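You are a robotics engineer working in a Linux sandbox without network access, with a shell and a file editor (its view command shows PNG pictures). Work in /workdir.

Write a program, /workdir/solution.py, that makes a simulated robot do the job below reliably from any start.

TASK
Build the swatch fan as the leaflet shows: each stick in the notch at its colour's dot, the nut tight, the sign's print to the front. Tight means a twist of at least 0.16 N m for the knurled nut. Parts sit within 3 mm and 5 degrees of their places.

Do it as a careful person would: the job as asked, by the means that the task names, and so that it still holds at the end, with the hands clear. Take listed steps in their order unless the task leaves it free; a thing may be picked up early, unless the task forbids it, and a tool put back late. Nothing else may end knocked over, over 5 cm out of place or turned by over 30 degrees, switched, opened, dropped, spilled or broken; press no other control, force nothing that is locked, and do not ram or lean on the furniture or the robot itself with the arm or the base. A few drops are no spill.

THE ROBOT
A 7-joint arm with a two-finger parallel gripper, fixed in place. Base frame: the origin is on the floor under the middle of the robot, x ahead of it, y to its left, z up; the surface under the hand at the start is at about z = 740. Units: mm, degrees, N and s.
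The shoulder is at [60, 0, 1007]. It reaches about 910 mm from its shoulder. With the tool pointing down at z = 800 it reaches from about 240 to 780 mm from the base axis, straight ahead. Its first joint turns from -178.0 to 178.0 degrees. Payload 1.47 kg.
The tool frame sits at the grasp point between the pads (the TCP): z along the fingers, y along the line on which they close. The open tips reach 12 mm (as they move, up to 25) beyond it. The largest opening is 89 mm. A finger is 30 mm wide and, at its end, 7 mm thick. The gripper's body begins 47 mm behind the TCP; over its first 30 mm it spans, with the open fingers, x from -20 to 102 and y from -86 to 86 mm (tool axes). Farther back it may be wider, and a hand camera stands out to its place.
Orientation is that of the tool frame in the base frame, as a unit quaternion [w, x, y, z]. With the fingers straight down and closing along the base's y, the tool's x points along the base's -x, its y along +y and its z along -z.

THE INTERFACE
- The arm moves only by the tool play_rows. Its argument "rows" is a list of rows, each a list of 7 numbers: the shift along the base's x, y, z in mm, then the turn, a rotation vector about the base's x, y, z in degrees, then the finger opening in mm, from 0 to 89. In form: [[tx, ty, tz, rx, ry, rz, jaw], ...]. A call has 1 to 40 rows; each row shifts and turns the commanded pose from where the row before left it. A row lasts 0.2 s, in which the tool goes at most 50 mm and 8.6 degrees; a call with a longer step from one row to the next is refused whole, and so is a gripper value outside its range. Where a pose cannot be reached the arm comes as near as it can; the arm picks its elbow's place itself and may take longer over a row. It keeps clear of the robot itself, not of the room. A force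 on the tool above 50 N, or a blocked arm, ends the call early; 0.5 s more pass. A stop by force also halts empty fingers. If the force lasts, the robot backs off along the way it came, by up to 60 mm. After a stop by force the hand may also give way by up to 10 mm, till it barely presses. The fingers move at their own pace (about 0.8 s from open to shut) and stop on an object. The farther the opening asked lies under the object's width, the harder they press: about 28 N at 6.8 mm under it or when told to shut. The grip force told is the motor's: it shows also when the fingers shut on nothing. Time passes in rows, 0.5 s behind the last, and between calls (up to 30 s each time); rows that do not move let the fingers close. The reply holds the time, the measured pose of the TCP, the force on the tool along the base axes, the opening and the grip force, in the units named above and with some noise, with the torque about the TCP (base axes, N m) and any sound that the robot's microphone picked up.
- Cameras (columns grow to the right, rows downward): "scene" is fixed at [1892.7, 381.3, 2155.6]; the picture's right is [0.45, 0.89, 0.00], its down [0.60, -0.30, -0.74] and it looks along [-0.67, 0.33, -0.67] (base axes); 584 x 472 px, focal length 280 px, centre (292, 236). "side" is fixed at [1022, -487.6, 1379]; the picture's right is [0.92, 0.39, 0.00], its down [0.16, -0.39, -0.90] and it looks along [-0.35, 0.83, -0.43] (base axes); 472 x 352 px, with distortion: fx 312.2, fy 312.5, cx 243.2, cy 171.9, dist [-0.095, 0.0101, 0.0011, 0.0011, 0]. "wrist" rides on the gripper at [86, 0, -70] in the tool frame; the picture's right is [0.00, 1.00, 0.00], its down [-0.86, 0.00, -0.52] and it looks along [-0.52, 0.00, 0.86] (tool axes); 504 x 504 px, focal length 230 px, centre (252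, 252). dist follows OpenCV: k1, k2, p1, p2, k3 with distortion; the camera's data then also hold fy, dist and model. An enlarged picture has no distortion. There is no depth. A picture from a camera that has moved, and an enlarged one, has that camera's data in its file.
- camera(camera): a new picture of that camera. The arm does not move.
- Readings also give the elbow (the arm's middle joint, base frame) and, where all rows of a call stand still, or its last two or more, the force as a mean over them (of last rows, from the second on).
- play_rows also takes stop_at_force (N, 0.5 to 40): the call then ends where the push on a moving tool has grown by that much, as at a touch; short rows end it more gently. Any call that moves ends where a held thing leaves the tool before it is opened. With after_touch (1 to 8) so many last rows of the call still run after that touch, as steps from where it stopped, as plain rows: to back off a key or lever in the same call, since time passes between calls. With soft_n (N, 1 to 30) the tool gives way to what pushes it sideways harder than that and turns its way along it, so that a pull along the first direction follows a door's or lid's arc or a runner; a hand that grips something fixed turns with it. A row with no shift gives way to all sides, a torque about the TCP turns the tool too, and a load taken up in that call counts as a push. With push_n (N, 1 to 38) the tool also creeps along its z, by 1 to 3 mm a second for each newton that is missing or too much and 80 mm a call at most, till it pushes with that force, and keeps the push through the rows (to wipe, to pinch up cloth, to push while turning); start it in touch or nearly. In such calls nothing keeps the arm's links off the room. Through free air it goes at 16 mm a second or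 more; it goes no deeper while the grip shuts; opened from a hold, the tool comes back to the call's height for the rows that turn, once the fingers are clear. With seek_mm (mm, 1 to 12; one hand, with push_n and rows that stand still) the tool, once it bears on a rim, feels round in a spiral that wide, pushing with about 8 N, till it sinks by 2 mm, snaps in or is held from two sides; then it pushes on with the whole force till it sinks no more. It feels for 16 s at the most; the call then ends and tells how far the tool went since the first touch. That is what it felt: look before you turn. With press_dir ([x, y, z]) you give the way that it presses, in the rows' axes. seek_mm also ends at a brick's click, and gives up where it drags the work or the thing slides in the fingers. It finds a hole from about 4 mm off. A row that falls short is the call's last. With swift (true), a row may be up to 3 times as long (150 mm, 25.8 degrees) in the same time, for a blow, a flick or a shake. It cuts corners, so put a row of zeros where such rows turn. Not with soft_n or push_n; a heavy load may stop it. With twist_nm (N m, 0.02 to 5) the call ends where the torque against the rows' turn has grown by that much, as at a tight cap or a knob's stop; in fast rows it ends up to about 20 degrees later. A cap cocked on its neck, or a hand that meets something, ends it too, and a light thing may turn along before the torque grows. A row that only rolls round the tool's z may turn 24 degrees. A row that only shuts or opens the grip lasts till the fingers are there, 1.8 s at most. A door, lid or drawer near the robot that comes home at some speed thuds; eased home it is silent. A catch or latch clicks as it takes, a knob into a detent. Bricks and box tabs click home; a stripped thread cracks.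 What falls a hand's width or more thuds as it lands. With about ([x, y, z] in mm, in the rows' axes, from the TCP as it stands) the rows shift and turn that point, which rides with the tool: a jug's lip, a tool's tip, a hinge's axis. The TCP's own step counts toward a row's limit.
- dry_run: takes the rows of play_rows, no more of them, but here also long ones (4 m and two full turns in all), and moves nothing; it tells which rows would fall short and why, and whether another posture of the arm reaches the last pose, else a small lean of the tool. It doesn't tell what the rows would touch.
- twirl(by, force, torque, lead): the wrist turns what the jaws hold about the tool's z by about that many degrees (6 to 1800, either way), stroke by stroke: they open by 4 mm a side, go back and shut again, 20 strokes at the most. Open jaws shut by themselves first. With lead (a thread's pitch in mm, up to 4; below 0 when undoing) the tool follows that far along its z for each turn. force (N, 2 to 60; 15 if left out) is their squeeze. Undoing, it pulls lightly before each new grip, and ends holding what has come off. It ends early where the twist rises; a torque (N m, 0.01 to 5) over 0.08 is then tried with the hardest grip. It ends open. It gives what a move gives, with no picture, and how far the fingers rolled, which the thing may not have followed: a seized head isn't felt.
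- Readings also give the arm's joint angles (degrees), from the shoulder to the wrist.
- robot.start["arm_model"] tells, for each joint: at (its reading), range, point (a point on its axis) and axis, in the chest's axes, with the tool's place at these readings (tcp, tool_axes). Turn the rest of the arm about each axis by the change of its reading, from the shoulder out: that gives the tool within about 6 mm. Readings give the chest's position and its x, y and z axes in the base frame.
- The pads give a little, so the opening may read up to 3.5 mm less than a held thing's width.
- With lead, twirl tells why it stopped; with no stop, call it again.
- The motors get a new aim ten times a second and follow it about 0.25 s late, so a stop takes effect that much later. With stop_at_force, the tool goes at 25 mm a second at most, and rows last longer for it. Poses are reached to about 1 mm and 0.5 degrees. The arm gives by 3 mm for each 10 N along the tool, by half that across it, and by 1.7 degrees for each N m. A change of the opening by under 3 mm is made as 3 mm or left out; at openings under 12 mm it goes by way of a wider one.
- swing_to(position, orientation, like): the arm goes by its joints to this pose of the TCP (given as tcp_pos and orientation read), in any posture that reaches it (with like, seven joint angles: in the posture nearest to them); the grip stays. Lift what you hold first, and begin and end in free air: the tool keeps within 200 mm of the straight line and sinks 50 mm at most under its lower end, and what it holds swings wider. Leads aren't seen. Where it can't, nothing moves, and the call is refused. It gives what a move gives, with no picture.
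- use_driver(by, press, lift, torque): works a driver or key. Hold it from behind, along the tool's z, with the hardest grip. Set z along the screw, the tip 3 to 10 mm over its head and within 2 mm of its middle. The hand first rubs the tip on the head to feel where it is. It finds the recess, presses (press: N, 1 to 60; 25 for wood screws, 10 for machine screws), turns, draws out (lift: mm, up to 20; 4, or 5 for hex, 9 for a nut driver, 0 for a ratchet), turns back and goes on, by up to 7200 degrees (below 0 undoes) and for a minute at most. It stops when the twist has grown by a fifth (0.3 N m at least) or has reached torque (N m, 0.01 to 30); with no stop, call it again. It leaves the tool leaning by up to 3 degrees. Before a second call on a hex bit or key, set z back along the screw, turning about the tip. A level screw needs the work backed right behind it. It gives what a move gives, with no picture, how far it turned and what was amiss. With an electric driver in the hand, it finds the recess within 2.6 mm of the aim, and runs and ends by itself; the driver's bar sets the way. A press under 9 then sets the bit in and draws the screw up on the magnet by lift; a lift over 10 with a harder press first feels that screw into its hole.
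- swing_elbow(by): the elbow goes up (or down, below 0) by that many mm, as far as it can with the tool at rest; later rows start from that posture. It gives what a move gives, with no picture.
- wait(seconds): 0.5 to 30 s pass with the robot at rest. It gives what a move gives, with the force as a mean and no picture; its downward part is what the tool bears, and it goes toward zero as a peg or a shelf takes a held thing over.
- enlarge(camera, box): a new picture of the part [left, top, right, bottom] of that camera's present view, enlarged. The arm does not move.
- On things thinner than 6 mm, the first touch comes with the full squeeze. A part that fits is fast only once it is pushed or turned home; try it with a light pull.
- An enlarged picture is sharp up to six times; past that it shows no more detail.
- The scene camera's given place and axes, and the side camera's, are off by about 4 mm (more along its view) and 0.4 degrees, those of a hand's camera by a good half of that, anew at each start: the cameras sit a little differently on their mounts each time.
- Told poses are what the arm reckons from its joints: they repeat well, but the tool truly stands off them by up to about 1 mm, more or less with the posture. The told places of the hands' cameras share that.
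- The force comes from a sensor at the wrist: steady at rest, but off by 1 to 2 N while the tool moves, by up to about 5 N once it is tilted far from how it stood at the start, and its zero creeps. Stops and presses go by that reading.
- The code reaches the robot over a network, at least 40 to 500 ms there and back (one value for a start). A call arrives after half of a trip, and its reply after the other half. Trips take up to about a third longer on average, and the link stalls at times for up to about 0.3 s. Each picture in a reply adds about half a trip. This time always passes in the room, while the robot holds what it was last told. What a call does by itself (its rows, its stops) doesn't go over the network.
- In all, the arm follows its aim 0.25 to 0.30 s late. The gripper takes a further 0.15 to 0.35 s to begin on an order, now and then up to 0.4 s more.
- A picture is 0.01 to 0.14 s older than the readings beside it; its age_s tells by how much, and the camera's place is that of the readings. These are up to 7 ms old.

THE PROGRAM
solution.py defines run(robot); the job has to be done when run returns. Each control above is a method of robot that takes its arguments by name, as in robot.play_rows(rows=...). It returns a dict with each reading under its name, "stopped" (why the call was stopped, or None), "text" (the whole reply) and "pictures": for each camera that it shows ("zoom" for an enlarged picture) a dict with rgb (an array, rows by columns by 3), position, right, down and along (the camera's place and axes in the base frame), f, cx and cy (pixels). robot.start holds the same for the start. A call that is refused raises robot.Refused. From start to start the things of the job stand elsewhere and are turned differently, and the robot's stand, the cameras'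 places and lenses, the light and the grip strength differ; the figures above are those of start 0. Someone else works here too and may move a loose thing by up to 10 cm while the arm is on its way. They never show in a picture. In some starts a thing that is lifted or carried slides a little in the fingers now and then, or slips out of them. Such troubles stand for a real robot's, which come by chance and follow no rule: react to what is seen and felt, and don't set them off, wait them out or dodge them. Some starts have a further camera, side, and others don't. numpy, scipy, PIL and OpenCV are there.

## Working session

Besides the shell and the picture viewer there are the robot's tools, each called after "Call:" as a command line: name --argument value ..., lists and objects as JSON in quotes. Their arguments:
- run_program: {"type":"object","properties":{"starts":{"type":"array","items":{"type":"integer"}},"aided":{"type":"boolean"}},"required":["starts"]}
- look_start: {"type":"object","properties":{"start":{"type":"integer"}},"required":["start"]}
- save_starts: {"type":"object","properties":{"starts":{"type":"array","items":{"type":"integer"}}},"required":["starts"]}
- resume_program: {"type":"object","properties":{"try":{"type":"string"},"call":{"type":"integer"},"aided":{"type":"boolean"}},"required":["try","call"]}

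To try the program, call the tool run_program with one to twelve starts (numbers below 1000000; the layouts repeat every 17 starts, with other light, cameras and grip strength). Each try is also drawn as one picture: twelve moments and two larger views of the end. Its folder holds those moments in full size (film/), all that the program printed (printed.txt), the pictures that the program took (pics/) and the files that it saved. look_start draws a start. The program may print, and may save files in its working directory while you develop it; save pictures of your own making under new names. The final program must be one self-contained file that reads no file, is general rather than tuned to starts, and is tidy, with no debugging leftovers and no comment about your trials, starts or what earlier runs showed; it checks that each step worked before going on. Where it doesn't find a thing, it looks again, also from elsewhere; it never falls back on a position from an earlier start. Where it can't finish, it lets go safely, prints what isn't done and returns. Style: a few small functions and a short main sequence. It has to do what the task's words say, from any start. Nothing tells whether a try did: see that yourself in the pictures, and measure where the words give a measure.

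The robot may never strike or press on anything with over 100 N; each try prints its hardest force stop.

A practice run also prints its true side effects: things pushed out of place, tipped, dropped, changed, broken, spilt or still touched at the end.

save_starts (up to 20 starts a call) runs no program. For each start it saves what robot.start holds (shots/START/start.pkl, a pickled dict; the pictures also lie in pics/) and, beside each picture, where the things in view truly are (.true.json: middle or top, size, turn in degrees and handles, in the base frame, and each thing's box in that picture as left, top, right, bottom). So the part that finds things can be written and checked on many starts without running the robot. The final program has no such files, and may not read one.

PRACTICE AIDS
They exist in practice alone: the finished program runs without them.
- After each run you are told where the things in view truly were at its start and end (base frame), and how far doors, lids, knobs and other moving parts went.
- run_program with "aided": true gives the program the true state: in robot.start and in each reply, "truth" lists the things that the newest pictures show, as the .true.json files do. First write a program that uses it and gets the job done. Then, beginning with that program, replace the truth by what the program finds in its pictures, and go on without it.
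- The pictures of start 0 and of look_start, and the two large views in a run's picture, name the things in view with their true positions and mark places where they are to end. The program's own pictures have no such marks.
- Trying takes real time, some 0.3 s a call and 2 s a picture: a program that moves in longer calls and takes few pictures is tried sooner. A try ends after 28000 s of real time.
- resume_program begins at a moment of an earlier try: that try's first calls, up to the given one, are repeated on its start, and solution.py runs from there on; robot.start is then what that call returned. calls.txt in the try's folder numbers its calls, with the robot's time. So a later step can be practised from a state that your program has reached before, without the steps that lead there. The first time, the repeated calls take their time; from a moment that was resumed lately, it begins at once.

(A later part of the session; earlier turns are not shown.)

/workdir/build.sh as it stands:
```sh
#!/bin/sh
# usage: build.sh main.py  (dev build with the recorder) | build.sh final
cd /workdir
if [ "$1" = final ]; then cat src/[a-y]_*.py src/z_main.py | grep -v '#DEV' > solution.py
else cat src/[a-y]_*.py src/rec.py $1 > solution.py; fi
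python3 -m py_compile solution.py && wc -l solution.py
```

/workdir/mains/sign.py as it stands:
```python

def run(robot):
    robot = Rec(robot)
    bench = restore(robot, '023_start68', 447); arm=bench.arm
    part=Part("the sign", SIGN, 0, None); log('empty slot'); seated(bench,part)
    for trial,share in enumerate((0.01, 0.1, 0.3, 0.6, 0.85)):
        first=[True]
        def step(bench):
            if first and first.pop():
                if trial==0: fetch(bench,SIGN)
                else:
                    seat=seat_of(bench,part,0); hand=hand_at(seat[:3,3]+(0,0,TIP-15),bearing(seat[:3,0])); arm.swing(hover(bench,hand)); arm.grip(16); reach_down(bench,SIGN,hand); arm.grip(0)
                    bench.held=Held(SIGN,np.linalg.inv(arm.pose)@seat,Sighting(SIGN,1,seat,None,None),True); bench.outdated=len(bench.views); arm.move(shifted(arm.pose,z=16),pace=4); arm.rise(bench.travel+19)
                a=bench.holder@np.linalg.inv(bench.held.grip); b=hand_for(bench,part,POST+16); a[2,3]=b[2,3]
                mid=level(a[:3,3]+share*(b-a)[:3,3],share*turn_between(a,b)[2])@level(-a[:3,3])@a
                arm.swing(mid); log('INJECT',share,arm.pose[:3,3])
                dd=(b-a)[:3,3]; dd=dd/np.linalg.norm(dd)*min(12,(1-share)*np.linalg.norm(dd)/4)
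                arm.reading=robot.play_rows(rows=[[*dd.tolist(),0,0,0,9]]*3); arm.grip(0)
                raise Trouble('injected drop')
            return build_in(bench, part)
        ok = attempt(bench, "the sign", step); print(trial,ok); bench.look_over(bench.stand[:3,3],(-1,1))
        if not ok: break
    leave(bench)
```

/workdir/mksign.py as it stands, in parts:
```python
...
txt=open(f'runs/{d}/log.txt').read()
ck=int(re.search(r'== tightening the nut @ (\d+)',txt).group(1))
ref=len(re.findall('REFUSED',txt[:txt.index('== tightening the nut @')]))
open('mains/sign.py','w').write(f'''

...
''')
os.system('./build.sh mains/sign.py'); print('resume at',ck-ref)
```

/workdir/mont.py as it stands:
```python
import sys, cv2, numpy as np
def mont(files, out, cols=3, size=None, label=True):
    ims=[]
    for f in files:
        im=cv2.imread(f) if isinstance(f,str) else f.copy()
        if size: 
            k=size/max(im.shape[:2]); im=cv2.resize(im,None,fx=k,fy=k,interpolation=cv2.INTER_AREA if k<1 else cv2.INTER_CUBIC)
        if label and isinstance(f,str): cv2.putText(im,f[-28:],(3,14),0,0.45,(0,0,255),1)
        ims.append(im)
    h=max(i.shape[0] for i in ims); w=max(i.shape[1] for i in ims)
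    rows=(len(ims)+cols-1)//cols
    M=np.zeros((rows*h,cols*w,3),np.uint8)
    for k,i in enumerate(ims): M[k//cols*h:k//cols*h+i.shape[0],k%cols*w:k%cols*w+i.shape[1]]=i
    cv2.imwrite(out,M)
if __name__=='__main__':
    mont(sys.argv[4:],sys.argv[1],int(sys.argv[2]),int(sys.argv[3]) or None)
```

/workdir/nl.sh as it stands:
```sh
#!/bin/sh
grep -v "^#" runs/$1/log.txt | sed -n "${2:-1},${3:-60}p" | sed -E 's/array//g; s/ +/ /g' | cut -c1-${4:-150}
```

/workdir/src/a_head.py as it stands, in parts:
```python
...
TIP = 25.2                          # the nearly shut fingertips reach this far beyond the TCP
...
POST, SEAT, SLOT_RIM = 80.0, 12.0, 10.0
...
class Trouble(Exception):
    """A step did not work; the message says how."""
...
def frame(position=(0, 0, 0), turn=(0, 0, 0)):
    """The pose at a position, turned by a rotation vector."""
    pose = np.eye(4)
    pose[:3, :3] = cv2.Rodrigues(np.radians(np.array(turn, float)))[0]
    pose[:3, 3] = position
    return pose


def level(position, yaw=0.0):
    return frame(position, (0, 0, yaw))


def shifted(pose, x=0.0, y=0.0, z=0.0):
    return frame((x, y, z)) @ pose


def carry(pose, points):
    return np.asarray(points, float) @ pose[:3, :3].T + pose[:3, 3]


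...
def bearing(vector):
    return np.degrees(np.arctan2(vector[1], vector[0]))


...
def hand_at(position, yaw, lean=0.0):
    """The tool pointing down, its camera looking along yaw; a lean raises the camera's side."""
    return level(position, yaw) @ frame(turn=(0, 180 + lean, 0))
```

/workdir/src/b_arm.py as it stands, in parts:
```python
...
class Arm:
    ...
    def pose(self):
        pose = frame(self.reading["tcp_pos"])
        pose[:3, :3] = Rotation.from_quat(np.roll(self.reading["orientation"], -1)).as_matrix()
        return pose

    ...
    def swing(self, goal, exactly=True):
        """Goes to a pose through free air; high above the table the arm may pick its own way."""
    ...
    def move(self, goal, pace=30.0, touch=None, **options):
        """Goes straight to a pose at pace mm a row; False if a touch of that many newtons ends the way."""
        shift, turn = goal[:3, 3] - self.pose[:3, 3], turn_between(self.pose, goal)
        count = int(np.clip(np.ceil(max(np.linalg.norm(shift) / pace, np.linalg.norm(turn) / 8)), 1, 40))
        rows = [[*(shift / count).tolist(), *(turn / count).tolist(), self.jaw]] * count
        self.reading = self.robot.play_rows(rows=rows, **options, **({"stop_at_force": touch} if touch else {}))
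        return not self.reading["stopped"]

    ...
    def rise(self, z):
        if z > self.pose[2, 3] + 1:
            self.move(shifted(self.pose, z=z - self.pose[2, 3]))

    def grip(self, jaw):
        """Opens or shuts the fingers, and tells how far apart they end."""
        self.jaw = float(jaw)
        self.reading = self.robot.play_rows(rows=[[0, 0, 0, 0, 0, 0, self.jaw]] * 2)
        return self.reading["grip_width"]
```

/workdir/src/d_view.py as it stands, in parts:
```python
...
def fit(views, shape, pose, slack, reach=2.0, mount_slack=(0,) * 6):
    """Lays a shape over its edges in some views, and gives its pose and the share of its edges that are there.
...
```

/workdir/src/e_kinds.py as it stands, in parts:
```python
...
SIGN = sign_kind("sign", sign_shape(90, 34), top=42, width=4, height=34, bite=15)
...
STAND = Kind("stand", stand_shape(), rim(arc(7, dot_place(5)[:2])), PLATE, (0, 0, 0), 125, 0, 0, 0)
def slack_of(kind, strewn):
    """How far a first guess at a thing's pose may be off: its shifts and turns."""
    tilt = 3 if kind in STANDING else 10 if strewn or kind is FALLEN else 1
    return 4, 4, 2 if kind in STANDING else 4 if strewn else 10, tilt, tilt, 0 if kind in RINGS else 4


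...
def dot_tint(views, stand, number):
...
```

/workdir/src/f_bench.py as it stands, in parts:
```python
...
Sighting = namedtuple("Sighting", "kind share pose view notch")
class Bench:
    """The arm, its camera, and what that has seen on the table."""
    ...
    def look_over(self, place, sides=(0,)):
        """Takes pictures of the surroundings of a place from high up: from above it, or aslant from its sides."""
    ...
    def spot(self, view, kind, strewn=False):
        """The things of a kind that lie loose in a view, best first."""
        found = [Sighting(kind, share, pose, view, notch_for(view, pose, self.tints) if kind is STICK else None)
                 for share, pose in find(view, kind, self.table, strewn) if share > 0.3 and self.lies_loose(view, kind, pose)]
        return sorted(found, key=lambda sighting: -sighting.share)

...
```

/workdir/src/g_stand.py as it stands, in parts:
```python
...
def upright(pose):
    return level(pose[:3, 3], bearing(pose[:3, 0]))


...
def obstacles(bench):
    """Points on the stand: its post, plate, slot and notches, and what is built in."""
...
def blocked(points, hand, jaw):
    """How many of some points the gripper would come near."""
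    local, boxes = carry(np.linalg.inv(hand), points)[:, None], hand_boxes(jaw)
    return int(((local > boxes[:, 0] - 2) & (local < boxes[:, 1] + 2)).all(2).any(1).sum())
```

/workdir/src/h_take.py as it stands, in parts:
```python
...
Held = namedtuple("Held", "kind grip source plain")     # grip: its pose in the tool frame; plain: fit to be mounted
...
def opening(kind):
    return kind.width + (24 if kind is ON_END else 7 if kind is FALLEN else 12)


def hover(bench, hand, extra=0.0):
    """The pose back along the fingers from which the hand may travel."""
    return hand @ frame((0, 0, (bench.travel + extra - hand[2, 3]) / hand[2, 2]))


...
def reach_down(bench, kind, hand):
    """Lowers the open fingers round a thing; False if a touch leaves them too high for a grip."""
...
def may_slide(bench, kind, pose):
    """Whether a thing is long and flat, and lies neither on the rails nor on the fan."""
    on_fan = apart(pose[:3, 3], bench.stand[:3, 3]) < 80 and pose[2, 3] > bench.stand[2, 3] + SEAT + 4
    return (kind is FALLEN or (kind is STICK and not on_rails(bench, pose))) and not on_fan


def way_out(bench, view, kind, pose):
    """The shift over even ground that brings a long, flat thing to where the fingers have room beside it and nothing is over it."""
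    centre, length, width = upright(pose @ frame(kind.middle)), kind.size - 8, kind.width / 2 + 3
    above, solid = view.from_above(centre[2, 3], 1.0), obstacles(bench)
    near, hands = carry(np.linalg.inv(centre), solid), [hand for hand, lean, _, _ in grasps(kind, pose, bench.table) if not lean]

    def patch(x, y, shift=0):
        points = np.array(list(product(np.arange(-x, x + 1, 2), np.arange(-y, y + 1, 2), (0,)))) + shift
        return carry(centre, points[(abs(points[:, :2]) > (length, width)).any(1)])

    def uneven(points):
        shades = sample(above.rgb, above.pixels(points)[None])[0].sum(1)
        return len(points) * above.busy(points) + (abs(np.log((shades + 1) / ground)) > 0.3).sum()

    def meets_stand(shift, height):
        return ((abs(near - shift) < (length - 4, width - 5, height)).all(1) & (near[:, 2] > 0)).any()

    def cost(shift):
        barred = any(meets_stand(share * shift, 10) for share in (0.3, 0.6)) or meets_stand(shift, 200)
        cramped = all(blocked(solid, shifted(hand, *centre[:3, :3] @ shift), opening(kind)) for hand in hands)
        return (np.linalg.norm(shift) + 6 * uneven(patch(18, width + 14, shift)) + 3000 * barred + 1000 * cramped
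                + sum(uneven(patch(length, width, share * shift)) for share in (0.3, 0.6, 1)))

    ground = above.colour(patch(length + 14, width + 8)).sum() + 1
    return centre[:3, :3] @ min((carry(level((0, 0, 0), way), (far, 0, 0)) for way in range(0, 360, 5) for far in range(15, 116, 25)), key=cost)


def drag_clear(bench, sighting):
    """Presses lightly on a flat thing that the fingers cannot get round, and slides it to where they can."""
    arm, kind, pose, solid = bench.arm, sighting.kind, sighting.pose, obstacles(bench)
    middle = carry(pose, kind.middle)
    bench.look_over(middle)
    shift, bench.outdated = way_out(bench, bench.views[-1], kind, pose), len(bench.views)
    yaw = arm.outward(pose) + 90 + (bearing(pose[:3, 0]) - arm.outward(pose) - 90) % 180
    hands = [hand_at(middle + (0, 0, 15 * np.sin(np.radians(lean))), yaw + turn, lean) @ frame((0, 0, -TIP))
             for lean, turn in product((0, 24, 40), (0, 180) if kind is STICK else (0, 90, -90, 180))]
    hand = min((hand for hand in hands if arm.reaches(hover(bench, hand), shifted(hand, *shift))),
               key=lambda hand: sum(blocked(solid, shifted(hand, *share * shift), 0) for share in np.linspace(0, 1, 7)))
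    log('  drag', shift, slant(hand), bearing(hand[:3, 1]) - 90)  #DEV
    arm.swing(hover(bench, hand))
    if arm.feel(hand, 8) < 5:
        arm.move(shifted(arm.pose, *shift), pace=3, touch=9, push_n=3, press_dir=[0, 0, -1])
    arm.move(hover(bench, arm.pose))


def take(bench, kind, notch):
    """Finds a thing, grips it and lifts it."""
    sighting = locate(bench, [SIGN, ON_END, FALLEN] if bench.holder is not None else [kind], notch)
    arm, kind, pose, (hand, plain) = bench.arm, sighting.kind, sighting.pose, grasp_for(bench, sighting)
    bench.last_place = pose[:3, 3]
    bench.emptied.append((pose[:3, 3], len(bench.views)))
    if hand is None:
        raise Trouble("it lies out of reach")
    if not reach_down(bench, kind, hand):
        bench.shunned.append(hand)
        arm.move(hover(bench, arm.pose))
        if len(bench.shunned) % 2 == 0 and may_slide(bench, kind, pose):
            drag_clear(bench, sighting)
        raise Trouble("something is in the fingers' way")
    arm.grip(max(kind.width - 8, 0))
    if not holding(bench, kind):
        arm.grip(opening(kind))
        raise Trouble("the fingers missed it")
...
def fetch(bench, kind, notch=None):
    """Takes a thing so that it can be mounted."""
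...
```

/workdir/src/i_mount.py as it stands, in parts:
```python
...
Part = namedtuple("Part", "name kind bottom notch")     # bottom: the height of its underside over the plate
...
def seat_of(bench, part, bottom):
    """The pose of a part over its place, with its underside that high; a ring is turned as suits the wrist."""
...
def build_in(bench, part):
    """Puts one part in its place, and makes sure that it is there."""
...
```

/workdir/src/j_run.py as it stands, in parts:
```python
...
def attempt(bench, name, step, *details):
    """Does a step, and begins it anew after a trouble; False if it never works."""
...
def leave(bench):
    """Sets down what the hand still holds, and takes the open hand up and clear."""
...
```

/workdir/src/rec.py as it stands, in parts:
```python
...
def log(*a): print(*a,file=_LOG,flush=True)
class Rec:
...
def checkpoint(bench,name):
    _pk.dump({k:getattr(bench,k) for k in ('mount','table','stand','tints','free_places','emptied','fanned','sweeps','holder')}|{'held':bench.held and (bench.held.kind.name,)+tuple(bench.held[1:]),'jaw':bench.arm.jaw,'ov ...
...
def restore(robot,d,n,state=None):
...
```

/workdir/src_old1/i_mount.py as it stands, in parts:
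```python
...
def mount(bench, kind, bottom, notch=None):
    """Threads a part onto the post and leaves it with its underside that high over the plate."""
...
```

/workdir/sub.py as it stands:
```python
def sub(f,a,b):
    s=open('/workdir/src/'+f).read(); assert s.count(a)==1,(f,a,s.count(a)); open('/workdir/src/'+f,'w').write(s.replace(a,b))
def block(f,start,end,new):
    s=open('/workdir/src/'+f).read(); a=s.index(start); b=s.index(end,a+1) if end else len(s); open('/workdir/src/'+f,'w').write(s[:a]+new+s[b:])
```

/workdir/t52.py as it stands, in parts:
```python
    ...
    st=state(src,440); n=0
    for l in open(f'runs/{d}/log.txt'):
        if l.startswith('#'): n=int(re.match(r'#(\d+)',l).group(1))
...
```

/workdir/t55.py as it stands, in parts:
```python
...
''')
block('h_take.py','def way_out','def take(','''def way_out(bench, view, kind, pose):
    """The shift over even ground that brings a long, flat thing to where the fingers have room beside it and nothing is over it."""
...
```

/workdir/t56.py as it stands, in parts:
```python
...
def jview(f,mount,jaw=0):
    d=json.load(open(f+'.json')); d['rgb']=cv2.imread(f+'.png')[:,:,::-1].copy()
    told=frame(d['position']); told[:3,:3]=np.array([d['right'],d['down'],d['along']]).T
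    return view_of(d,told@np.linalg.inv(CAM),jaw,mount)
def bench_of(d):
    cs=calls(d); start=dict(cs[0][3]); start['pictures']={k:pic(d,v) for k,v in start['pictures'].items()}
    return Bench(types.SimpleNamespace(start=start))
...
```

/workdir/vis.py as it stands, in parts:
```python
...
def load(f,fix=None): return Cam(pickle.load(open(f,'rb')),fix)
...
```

View /workdir/v/a.png

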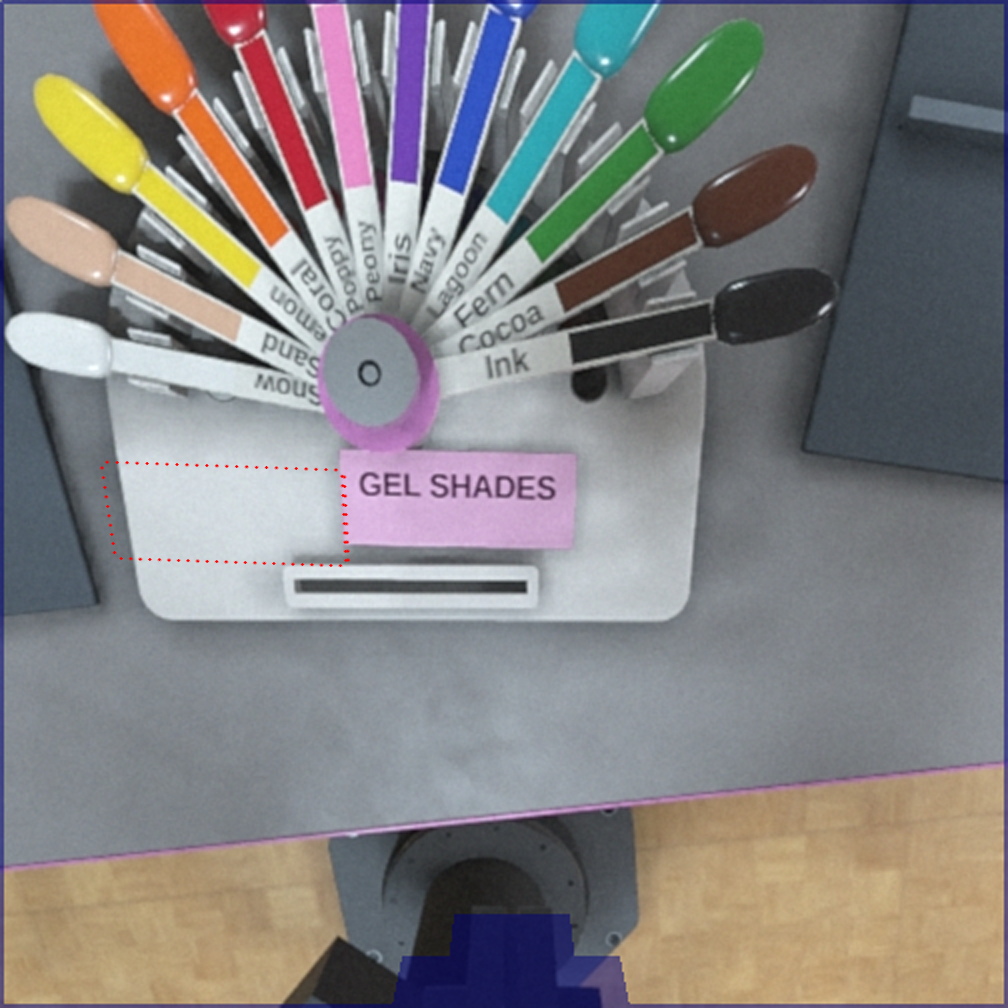

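```bash
cd /workdir; cat > t57.py <<'EOF'
from sub import *
sub('h_take.py','''def way_out''','''def meets(solid, kind, pose, low, high):
    """Whether any of some points lies over a long, flat thing, between two heights."""
    x, y, z = carry(np.linalg.inv(upright(pose @ frame(kind.middle))), solid).T
    return ((abs(x) < kind.size - 12) & (abs(y) < kind.width / 2 - 1) & (low < z) & (z < high)).any()


def way_out''')
sub('h_take.py','''    near, hands = carry(np.linalg.inv(centre), solid), [hand''','''    hands = [hand''')
block('h_take.py','    def meets_stand','        return (np.linalg.norm(shift)','''    def cost(shift):
        way = centre[:3, :3] @ shift
        barred = any(meets(solid, kind, shifted(pose, *share * way), 0, high) for share, high in ((0.3, 10), (0.6, 10), (1, POST)))
        cramped = all(blocked(solid, shifted(hand, *way), opening(kind)) for hand in hands)
''')
sub('h_take.py','''    if not reach_down(bench, kind, hand):
        bench.shunned''','''    if may_slide(bench, kind, pose) and meets(obstacles(bench), kind, pose, 15, POST):
        drag_clear(bench, sighting)
        raise Trouble("it lay under the fan")
    if not reach_down(bench, kind, hand):
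        bench.shunned''')
EOF
python3 t57.py; python3 t56.py | sed -n 6p; cat > mkdrop.py <<'EOF'
import sys,glob,re,os
d=sys.argv[1]; drops=eval(sys.argv[2])
txt=open(f'runs/{d}/log.txt').read()
ck=int(re.search(r'== tightening the nut @ (\d+)',txt).group(1))
ref=len(re.findall('REFUSED',txt[:txt.index('== tightening the nut @')]))
open('mains/sign.py','w').write(f'''

def run(robot):
    robot = Rec(robot)
    bench = restore(robot, {d!r}, {ck}); arm=bench.arm
    part=Part("the sign", SIGN, 0, None)
    for trial,(x,y,yaw,bottom,vx) in enumerate({drops}):
        first=[True]
        def step(bench):
            if first and first.pop():
                if trial==0: fetch(bench,SIGN)
                else:
                    seat=seat_of(bench,part,0); hand=hand_at(seat[:3,3]+(0,0,TIP-15),bearing(seat[:3,0])); arm.swing(hover(bench,hand)); arm.grip(16); reach_down(bench,SIGN,hand); arm.grip(0)
                    bench.held=Held(SIGN,np.linalg.inv(arm.pose)@seat,Sighting(SIGN,1,seat,None,None),True); bench.outdated=len(bench.views); arm.move(shifted(arm.pose,z=16),pace=4); arm.rise(bench.travel+19)
                mid=bench.stand@level((x,y,POST+16+34),yaw)@np.linalg.inv(bench.held.grip)
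                arm.swing(mid)
                if bottom<90: arm.move(shifted(mid,z=bottom-96),pace=10)
                log('INJECT',x,y,yaw,bottom,arm.pose[:3,3])
                arm.reading=robot.play_rows(rows=[[*(vx*bench.stand[:3,0]).tolist(),0,0,0,9]]*3); arm.grip(0)
                checkpoint(bench,'drop')
                raise Trouble('injected drop')
            return build_in(bench, part)
        ok = attempt(bench, "the sign", step); print(trial,ok)
        if not ok: bench.look_over(bench.last_place,(-1,1)); break
    leave(bench)
''')
os.system('./build.sh mains/sign.py'); print('resume at',ck-ref)
EOF
python3 mkdrop.py 029_start86 "[(30,-45,0,96,-6),(90,-52,6,96,-10),(0,-74,0,32,0),(20,-58,2,96,-4),(140,-50,10,96,-12),(60,60,20,96,-10)]"
```

```text
[-89.83  -5.55   0.  ] 1.4908888339996338
1472 solution.py
resume at 420
```

Call:
resume_program --try "029_start86" --call 420

```text
start 86: the program crashed; ended at 1174 s after 71 calls; force stops 0; side effects: none; picture: runs/031_start86/film.png
truly, at the start (base frame, mm): swatch fan stand middle [482.0, 333.0, 787.0], turned -49.0 degrees; spacer collar middle [422.0, 580.0, 746.0], turned -108.0 degrees; white swatch stick middle [652.0, 144.0, 760.0], turned -25.0 degrees; beige swatch stick middle [273.0, 549.0, 760.0], turned -48.0 degrees; yellow swatch stick middle [774.0, 87.0, 760.0], turned -25.0 degrees; orange swatch stick middle [333.0, 482.0, 760.0], turned -48.0 degrees; red swatch stick middle [733.0, 106.0, 760.0], turned -25.0 degrees; pink swatch stick middle [212.0, 615.0, 760.0], turned -48.0 degrees; purple swatch stick middle [363.0, 448.0, 760.0], turned -48.0 degrees; blue swatch stick middle [815.0, 68.0, 760.0], turned -25.0 degrees; teal swatch stick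 middle [243.0, 582.0, 760.0], turned -48.0 degrees; green swatch stick middle [611.0, 164.0, 760.0], turned -25.0 degrees; brown swatch stick middle [303.0, 515.0, 760.0], turned -48.0 degrees; black swatch stick middle [693.0, 125.0, 760.0], turned -25.0 degrees; cover disc middle [207.0, 458.0, 759.0], turned -48.0 degrees; steel washer middle [260.0, 399.0, 761.0], turned -48.0 degrees
truly, at the end (base frame, mm): swatch fan stand middle [482.0, 333.0, 787.0], turned -49.0 degrees; spacer collar middle [472.0, 323.0, 760.0], turned -33.0 degrees; white swatch stick middle [438.0, 378.0, 769.0], turned 31.0 degrees; beige swatch stick middle [453.0, 385.0, 773.0], turned 16.0 degrees; yellow swatch stick middle [468.0, 387.0, 777.0], turned 2.0 degrees; orange swatch stick middle [484.0, 386.0, 781.0], turned -13.0 degrees; red swatch stick middle [499.0, 380.0, 785.0], turned -27.0 degrees; pink swatch stick middle [513.0, 371.0, 790.0], turned -42.0 degrees; purple swatch stick middle [524.0, 359.0, 794.0], turned -56.0 degrees; blue swatch stick middle [531.0, 344.0, 798.0], turned -71.0 degrees; teal swatch stick middle [534.0, 329.0, 802.0], turned -85.0 degrees; green swatch stick middle [533.0, 313.0, 806.0], turned -100.0 degrees; brown swatch stick middle [529.0, 297.0, 810.0], turned -114.0 degrees; black swatch stick middle [520.0, 284.0, 814.0], turned -129.0 degrees; cover disc middle [470.0, 324.0, 816.0], turned -152.0 degrees; shade sign middle [525.0, 184.0, 766.0], turned -46.0 degrees
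Trouble with the sign: it slipped from the fingers
0 True
Traceback (most recent call last):
  File "solution.py", line 1470, in run
    ok = attempt(bench, "the sign", step); print(trial,ok)
  File "solution.py", line 1371, in attempt
    step(bench, *details)
    ~~~~^^^^^^^^^^^^^^^^^
  File "solution.py", line 1467, in step
    checkpoint(bench,'drop')
    ~~~~~~~~~~^^^^^^^^^^^^^^
  File "solution.py", line 1420, in checkpoint
    _pk.dump({k:getattr(bench,k) for k in ('mount','table','stand','tints','free_places','emptied','fanned','sweeps','holder')}|{'held':bench.held and (bench.held.kind.name,)+tuple(bench.held[1:]),'jaw':bench.arm.jaw,'ov':[v.n for v in bench.views]},open(f'ck{bench.robot.n}.pkl','wb')); log('==',name,'@',bench.robot.n)
    ~~~~~~~~^^^^^^^^^^^^^^^^^^^^^^^^^^^^^^^^^^^^^^^^^^^^^^^^^^^^^^^^^^^^^^^^^^^^^^^^^^^^^^^^^^^^^^^^^^^^^^^^^^^^^^^^^^^^^^^^^^^^^^^^^^^^^^^^^^^^^^^^^^^^^^^^^^^^^^^^^^^^^^^^^^^^^^^^^^^^^^^^^^^^^^^^^^^^^^^^^^^^^^^^^^^^^^^^^^^^^^^^^^^^^^^^^^^^^^^^^^^^^^^^^^^^^^^^^^^^^^^^^^^^^^^^^^^^^^^^^^
_pickle.PicklingError: Can't pickle <class '<run_path>.Sighting'>: import of module '<run_path>' failed
```

```bash
cd /workdir; sed -i "s/if first and first.pop():/if first:/; s/checkpoint(bench,'drop')/first.pop(); h=bench.held; bench.held=None; checkpoint(bench,'drop'); bench.held=h/; s/if trial==0: fetch(bench,SIGN)/if trial==0 or bench.last_place is not None: fetch(bench,SIGN)/" mkdrop.py; python3 mkdrop.py 029_start86 "[(30,-45,0,96,-6),(90,-52,6,96,-10),(0,-74,0,32,0),(20,-58,2,96,-4),(140,-50,10,96,-12),(60,60,20,96,-10)]"
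```

```text
1472 solution.py
resume at 420
```

Call:
resume_program --try "029_start86" --call 420

```text
start 86: the program ran to its end; ended at 3637 s after 1225 calls; force stops 0; side effects: none; picture: runs/032_start86/film.png
truly, at the start (base frame, mm): swatch fan stand middle [482.0, 333.0, 787.0], turned -49.0 degrees; spacer collar middle [422.0, 580.0, 746.0], turned -108.0 degrees; white swatch stick middle [652.0, 144.0, 760.0], turned -25.0 degrees; beige swatch stick middle [273.0, 549.0, 760.0], turned -48.0 degrees; yellow swatch stick middle [774.0, 87.0, 760.0], turned -25.0 degrees; orange swatch stick middle [333.0, 482.0, 760.0], turned -48.0 degrees; red swatch stick middle [733.0, 106.0, 760.0], turned -25.0 degrees; pink swatch stick middle [212.0, 615.0, 760.0], turned -48.0 degrees; purple swatch stick middle [363.0, 448.0, 760.0], turned -48.0 degrees; blue swatch stick middle [815.0, 68.0, 760.0], turned -25.0 degrees; teal swatch stick middle [243.0, 582.0, 760.0], turned -48.0 degrees; green swatch stick middle [611.0, 164.0, 760.0], turned -25.0 degrees; brown swatch stick middle [303.0, 515.0, 760.0], turned -48.0 degrees; black swatch stick middle [693.0, 125.0, 760.0], turned -25.0 degrees; cover disc middle [207.0, 458.0, 759.0], turned -48.0 degrees; steel washer middle [260.0, 399.0, 761.0], turned -48.0 degrees
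truly, at the end (base frame, mm): swatch fan stand middle [482.0, 333.0, 787.0], turned -49.0 degrees; spacer collar middle [472.0, 323.0, 760.0], turned -33.0 degrees; white swatch stick middle [438.0, 378.0, 769.0], turned 31.0 degrees; beige swatch stick middle [453.0, 385.0, 773.0], turned 17.0 degrees; yellow swatch stick middle [468.0, 387.0, 777.0], turned 2.0 degrees; orange swatch stick middle [484.0, 386.0, 781.0], turned -12.0 degrees; red swatch stick middle [499.0, 380.0, 785.0], turned -27.0 degrees; pink swatch stick middle [513.0, 371.0, 790.0], turned -42.0 degrees; purple swatch stick middle [524.0, 358.0, 794.0], turned -56.0 degrees; blue swatch stick middle [531.0, 344.0, 798.0], turned -71.0 degrees; teal swatch stick middle [534.0, 329.0, 802.0], turned -85.0 degrees; green swatch stick middle [533.0, 313.0, 806.0], turned -100.0 degrees; brown swatch stick middle [529.0, 297.0, 810.0], turned -114.0 degrees; black swatch stick middle [520.0, 284.0, 814.0], turned -129.0 degrees; cover disc middle [470.0, 324.0, 816.0], turned -152.0 degrees; shade sign middle [425.0, 285.0, 771.0], turned -49.0 degrees
Trouble with the sign: injected drop
0 True
Trouble with the sign: injected drop
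1 True
Trouble with the sign: injected drop
Trouble with the sign: the held thing left the tool; the commanded pose is now the measured one
Trouble with the sign: it slipped from the fingers
2 True
Trouble with the sign: injected drop
3 True
Trouble with the sign: injected drop
4 True
Trouble with the sign: injected drop
5 True
```

```bash
cd /workdir; cat > t58.py <<'EOF'
import sys,re,cv2
from mont import mont
d='runs/'+sys.argv[1]; L=open(d+'/log.txt').read().split('\n'); fs=[]
for i,l in enumerate(L):
    if l.startswith('TROUBLE') and ('inject' in l or 'left the' in l or 'slipped' in l):
        ns=[int(re.match(r'#(\d+)',m).group(1)) for m in L[i:] if re.match(r'#\d+ enlarge',m)]
        fs+=[f'{d}/p{n:04d}_zoom.png' for n in (ns[1],ns[3])]
        print(l[:50],'|',next((re.sub(' +',' ',m)[:130] for m in L[i:] if m.startswith('sight')),None))
mont(fs,'v/a.png',4 if len(fs)<=12 else 6,300 if len(fs)<=12 else 250)
EOF
python3 t58.py 032_start86
```

```text
TROUBLE the sign injected drop | sight sign None [457.91 277.23 765.68] [(0.69, array([455.61, 277.08, 787.26]), 129.4, 1)]
TROUBLE the sign injected drop | sight fallen sign None [544.56 172.93 743.95] [(0.85, array([543.75, 173.09, 747.7 ]), 131.0, 6)]
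TROUBLE the sign injected drop | sight fallen sign None [382.23 255.08 740.25] [(0.92, array([382.69, 254.89, 743.26]), 137.9, 1)]
TROUBLE the sign the held thing left the tool; the | sight fallen sign None [531.58 86.53 747.82] [(0.91, array([531.77, 85.98, 749.03]), 134.0, 7)]
TROUBLE the sign it slipped from the fingers | sight sign on its end None [703.41 1.02 792.06] [(0.77, array([703.7 , 0.92, 837.52]), 153.8, 1)]
TROUBLE the sign injected drop | sight fallen sign None [405.34 227.66 739.88] [(0.91, array([405.42, 227.86, 743.1 ]), 132.6, 1)]
TROUBLE the sign injected drop | sight fallen sign None [571.7 91.62 748.68] [(0.91, array([571.33, 91.04, 751.44]), 141.6, 1)]
TROUBLE the sign injected drop | sight fallen sign None [516.47 349.17 751.45] [(0.79, array([498.23, 378.73, 792.06]), 159.3, 13)]
```

View /workdir/v/a.png

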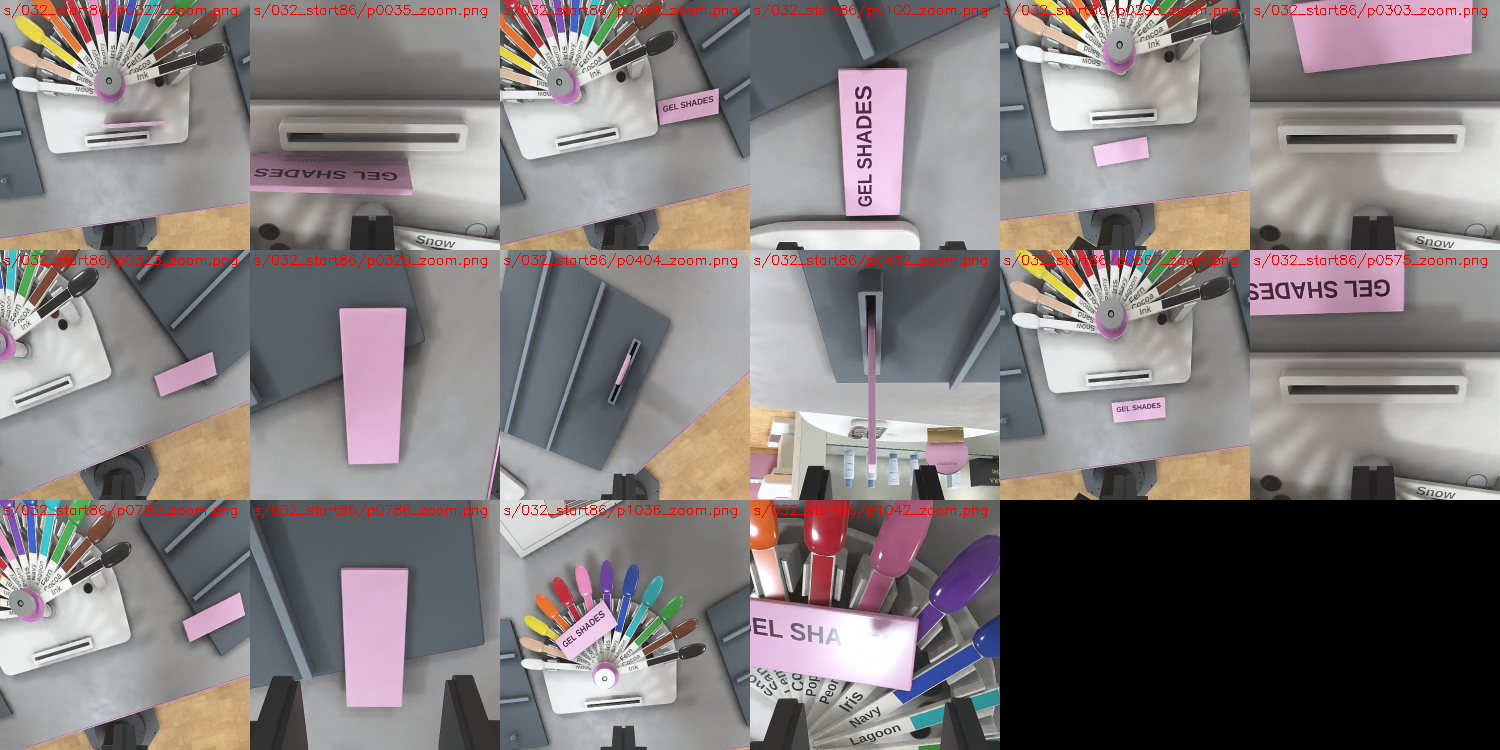

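```bash
cd /workdir; cat > t59.py <<'EOF'
from t56 import *
b=bench_of('runs/023_start76'); P='runs/030_start110/pics/'
views=[jview(P+f'{n:03d}_zoom',b.mount) for n in (34,36,39,41)]
poses=[b.spot(v,STAND)[0].pose for v in views]
middle=np.mean([p[:3,3] for p in poses],axis=0)
b.mount[:3]+=np.mean([(middle-p[:3,3])@v.told[:3,:3] for v,p in zip(views,poses)],axis=0); ms=(3,3,3,.3,.3,.3)
b.stand,sh=fit(views,STAND.shape,level(middle,bearing(poses[-1][:3,0])),(3,3,2,0,0,1),2.0,ms); print(sh,b.stand[:3,3])
e=754-b.stand[2,3]; b.mount[:3]+=e*views[0].told[2,:3]
b.stand,sh=fit(views,STAND.shape,shifted(b.stand,z=e),(1,1,0,0,0,1),1.0,ms); print(sh,b.stand[:3,3],b.mount)
tints=np.array([dot_tint(views,b.stand,n) for n in range(12)])
st,sh=fit([jview(P+f'{n}_zoom',b.mount) for n in (510,512,514)],STAND.shape,level((407.5,326.7,754),-50.3),(2,2,0,0,0,1),2); print(sh,st[:3,3],bearing(st[:3,0]))
vs=[jview(P+f'{n}_zoom',b.mount,16) for n in (495,497,499)]
h,sh=fit(vs,SIGN.shape,level((612,71,782),121),slack_of(SIGN,True),2); h=upright(h); print(sh,h[:3,3],h[:3,0]@h[:3,3])
state=dict(mount=b.mount,table=740.0,stand=st,tints=tints,fanned=12,sweeps=1,jaw=0.0,held=None)
open('mains/r110.py','w').write(f'''

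def run(robot):
    robot = Rec(robot); array=np.array
    bench = restore(robot, '023_start76', 0, {{k: array(v) if isinstance(v,list) else v for k,v in { {k:(v.tolist() if hasattr(v,'tolist') else v) for k,v in state.items()} }.items()}})
    st=_pk.load(open('/workdir/shots/110/start.pkl','rb')); robot.start=st; nb=Bench(robot); nb.arm.reading=bench.arm.reading; nb.arm.jaw=0.0
    bench.arm,bench.lens,bench.camera=nb.arm,nb.lens,nb.camera
    bench.holder=array({h.tolist()}); first=[1]
    def step(bench):
        if first and first.pop(): bench.last_place=bench.stand[:3,3]+(0,-20,0); raise Trouble('injected: resumed')
        build_in(bench,Part("the sign", SIGN, 0, None))
    print(attempt(bench,'the sign',step)); leave(bench)
''')
EOF
python3 t59.py; ./build.sh mains/r110.py
```

```text
0.7075128434722326 [407.41 330.19 752.41]
0.7040082096446307 [407.42 330.19 754.  ] [ 1.47 -0.12 -2.36  0.07 -0.3  -0.15]
0.25029378329114865 [408.   327.41 754.  ] -50.87985224589894
0.6965623083823362 [612.28  71.82 781.6 ] -259.0372565430621
1459 solution.py
```

Call:
save_starts --starts '[110]'

```text
shots/110: start.pkl, pics/000_scene.true.json, pics/000_wrist.true.json, pics/000_side.true.json
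```

Call:
resume_program --try "030_start110" --call 457

```text
start 110: the program ran to its end; ended at 4012 s after 991 calls; force stops 0; side effects: fan sign on the floor; picture: runs/034_start110/film.png
truly, at the start (base frame, mm): swatch fan stand middle [418.0, 338.0, 787.0], turned -51.0 degrees; spacer collar middle [130.0, 515.0, 746.0], turned -25.0 degrees; white swatch stick middle [650.0, 220.0, 760.0], turned -59.0 degrees; beige swatch stick middle [259.0, 603.0, 760.0], turned -45.0 degrees; yellow swatch stick middle [720.0, 104.0, 760.0], turned -59.0 degrees; orange swatch stick middle [323.0, 539.0, 760.0], turned -45.0 degrees; red swatch stick middle [697.0, 143.0, 760.0], turned -59.0 degrees; pink swatch stick middle [196.0, 666.0, 760.0], turned -45.0 degrees; purple swatch stick middle [355.0, 507.0, 760.0], turned -45.0 degrees; blue swatch stick middle [744.0, 66.0, 760.0], turned -59.0 degrees; teal swatch stick middle [227.0, 634.0, 760.0], turned -45.0 degrees; green swatch stick middle [627.0, 259.0, 760.0], turned -59.0 degrees; brown swatch stick middle [291.0, 571.0, 760.0], turned -45.0 degrees; black swatch stick middle [674.0, 182.0, 760.0], turned -59.0 degrees; cover disc middle [198.0, 509.0, 759.0], turned -45.0 degrees; shade sign middle [612.0, 71.0, 765.0], turned -59.0 degrees
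truly, at the end (base frame, mm): 
Trouble with the sign: injected: resumed
Trouble with the sign: it lay under the fan
Trouble with the sign: the held thing left the tool; the commanded pose is now the measured one
Trouble with the sign: it is not to be found within reach
Trouble with the sign: it is out of reach
Trouble with the sign: it is out of reach
Trouble with the sign: the arm did not get there
Trouble with the sign: it is not to be found within reach
Trouble with the sign: it is not to be found within reach
Trouble with the sign: it is not to be found within reach
Trouble with the sign: it is out of reach
Trouble with the sign: it is not to be found within reach
False
```

```bash
cd /workdir; ./nl.sh 034_start110 1 32; grep -n -B9 "left the tool; the commanded pose is now the measured one$" runs/034_start110/log.txt | sed -E "s/array//g; s/ +/ /g; s/'rows'://" | cut -c1-200 | head -12; python3 t58.py 034_start110
```

```text
== the sign
TROUBLE the sign injected: resumed
guess fallen sign 0.8 [395.69 297.95 754.06] 1 True
sight fallen sign None [395.68 297.98 752.06] [(0.64, ([395.43, 297.73, 756.75]), 127.8, 1)]
 drag [-61.18 66.01 0. ] 24.00000000000002 -142.17551727687902
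TROUBLE the sign it lay under the fan
guess fallen sign 0.88 [333.83 364.51 751.65] 4 True
sight fallen sign None [333.74 364.6 749.66] [(0.76, ([335.71, 362.33, 756.63]), 129.3, 2)]
guess fallen sign 1.3 [612.28 71.82 763.6 ] 0 True
sight fallen sign None [612.28 71.82 761.6 ] [(0.92, ([612.23, 71.81, 762.92]), 122.0, 1)]
 poke [-0. -0. 0.] 12.6
guess sign on its end 1.3 [612.28 71.82 837.6 ] 0 True
sight sign on its end None [612.28 71.82 792.6 ] [(0.74, ([611.88, 72.43, 837.54]), 121.5, 1)]
 ink [[0.0, 0.34], [0.0, 0.22], [0.0, 0.28]]
guess sign 1.3 [599.5 63.98 780.6 ] 0 True
sight sign None [599.5 63.98 763.6 ] [(0.79, ([600.43, 64.03, 781.43]), 122.0, 1)]
 ink [[0.7, 0.62], [0.32, 0.0], [0.0, 0.0]]
 stand 0.24 [ 0.11 -0.31 0. ] -0.04
stand 0.47154529567371467 []
TROUBLE the sign the held thing left the tool; the commanded pose is now the measured one
guess sign on its end 0.67 [478.11 346.78 839.2 ] 1 True
sight sign on its end None [478.79 346.83 794.2 ] [(0.36, ([479.29, 285.96, 842.64]), 152.6, 6)]
guess sign on its end 0.63 [450.62 388.21 836.08] 2 True
sight sign on its end None [450.27 389.8 791.11] [(0.31, ([468.94, 384.77, 835.02]), 59.9, 2)]
guess sign 0.59 [446.77 379.02 781.55] 2 True
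sight sign None [447.23 379.07 764.56] []
guess sign 0.59 [554.41 -5.2 782.05] 0 True
sight sign None [554.44 -5.2 765.05] [(0.21, ([507.38, -14.95, 773.12]), 131.3, 7)]
guess sign on its end 0.58 [465.22 377.47 836.15] 1 True
sight sign on its end None [464.49 376.81 791.16] [(0.26, ([437.93, 409.87, 827.84]), 55.5, 2)]
guess sign 0.59 [455.8 361.82 785.42] 1 True
sight sign None [455.64 361.68 768.42] []
247-#228 1425.5s/640 swing_to {} [389.1, 275.9, 1039.9] [39, -31, 0, 145, 1, 34, -1] F [0.0, 0.5, -1.2] w 3.9 26.1 
248-#229 enlarge {'box': [0, 0, 302, 302]}
249-#230 enlarge {'box': [201, 0, 503, 302]}
250-#231 1428.3s/643 swing_to {} [135.4, 423.7, 1039.7] [78, -31, 1, 145, 1, 33, -1] F [0.5, 0.4, -0.9] w 3.9 25.3 
251-#232 enlarge {'box': [0, 0, 302, 302]}
252-#233 enlarge {'box': [201, 0, 503, 302]}
253-#234 1431.2s/647 swing_to {} [134.9, 423.4, 1039.7] [77, -7, 2, 112, 0, 77, 0] F [-0.1, 0.0, -0.4] w 3.9 25.5 
254-#235 enlarge {'box': [0, 0, 302, 302]}
255-#236 enlarge {'box': [201, 0, 503, 302]}
256:#237 1444.7s/672 swing_to {} [-7.6, 383.1, 1040.3] [96, -15, 3, 120, 0, 77, 0] F [-0.5, 0.0, 0.0] w 0.0 22.6 heard: thud | stopped: the held thing left the tool; the commanded pose is now the meas
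257:TROUBLE the sign the held thing left the tool; the commanded pose is now the measured one
TROUBLE the sign injected: resumed | sight fallen sign None [395.68 297.98 752.06] [(0.64, array([395.43, 297.73, 756.75]), 127.8, 1)]
TROUBLE the sign the held thing left the tool; the | sight sign on its end None [478.79 346.83 794.2 ] [(0.36, array([479.29, 285.96, 842.64]), 152.6, 6)]
```

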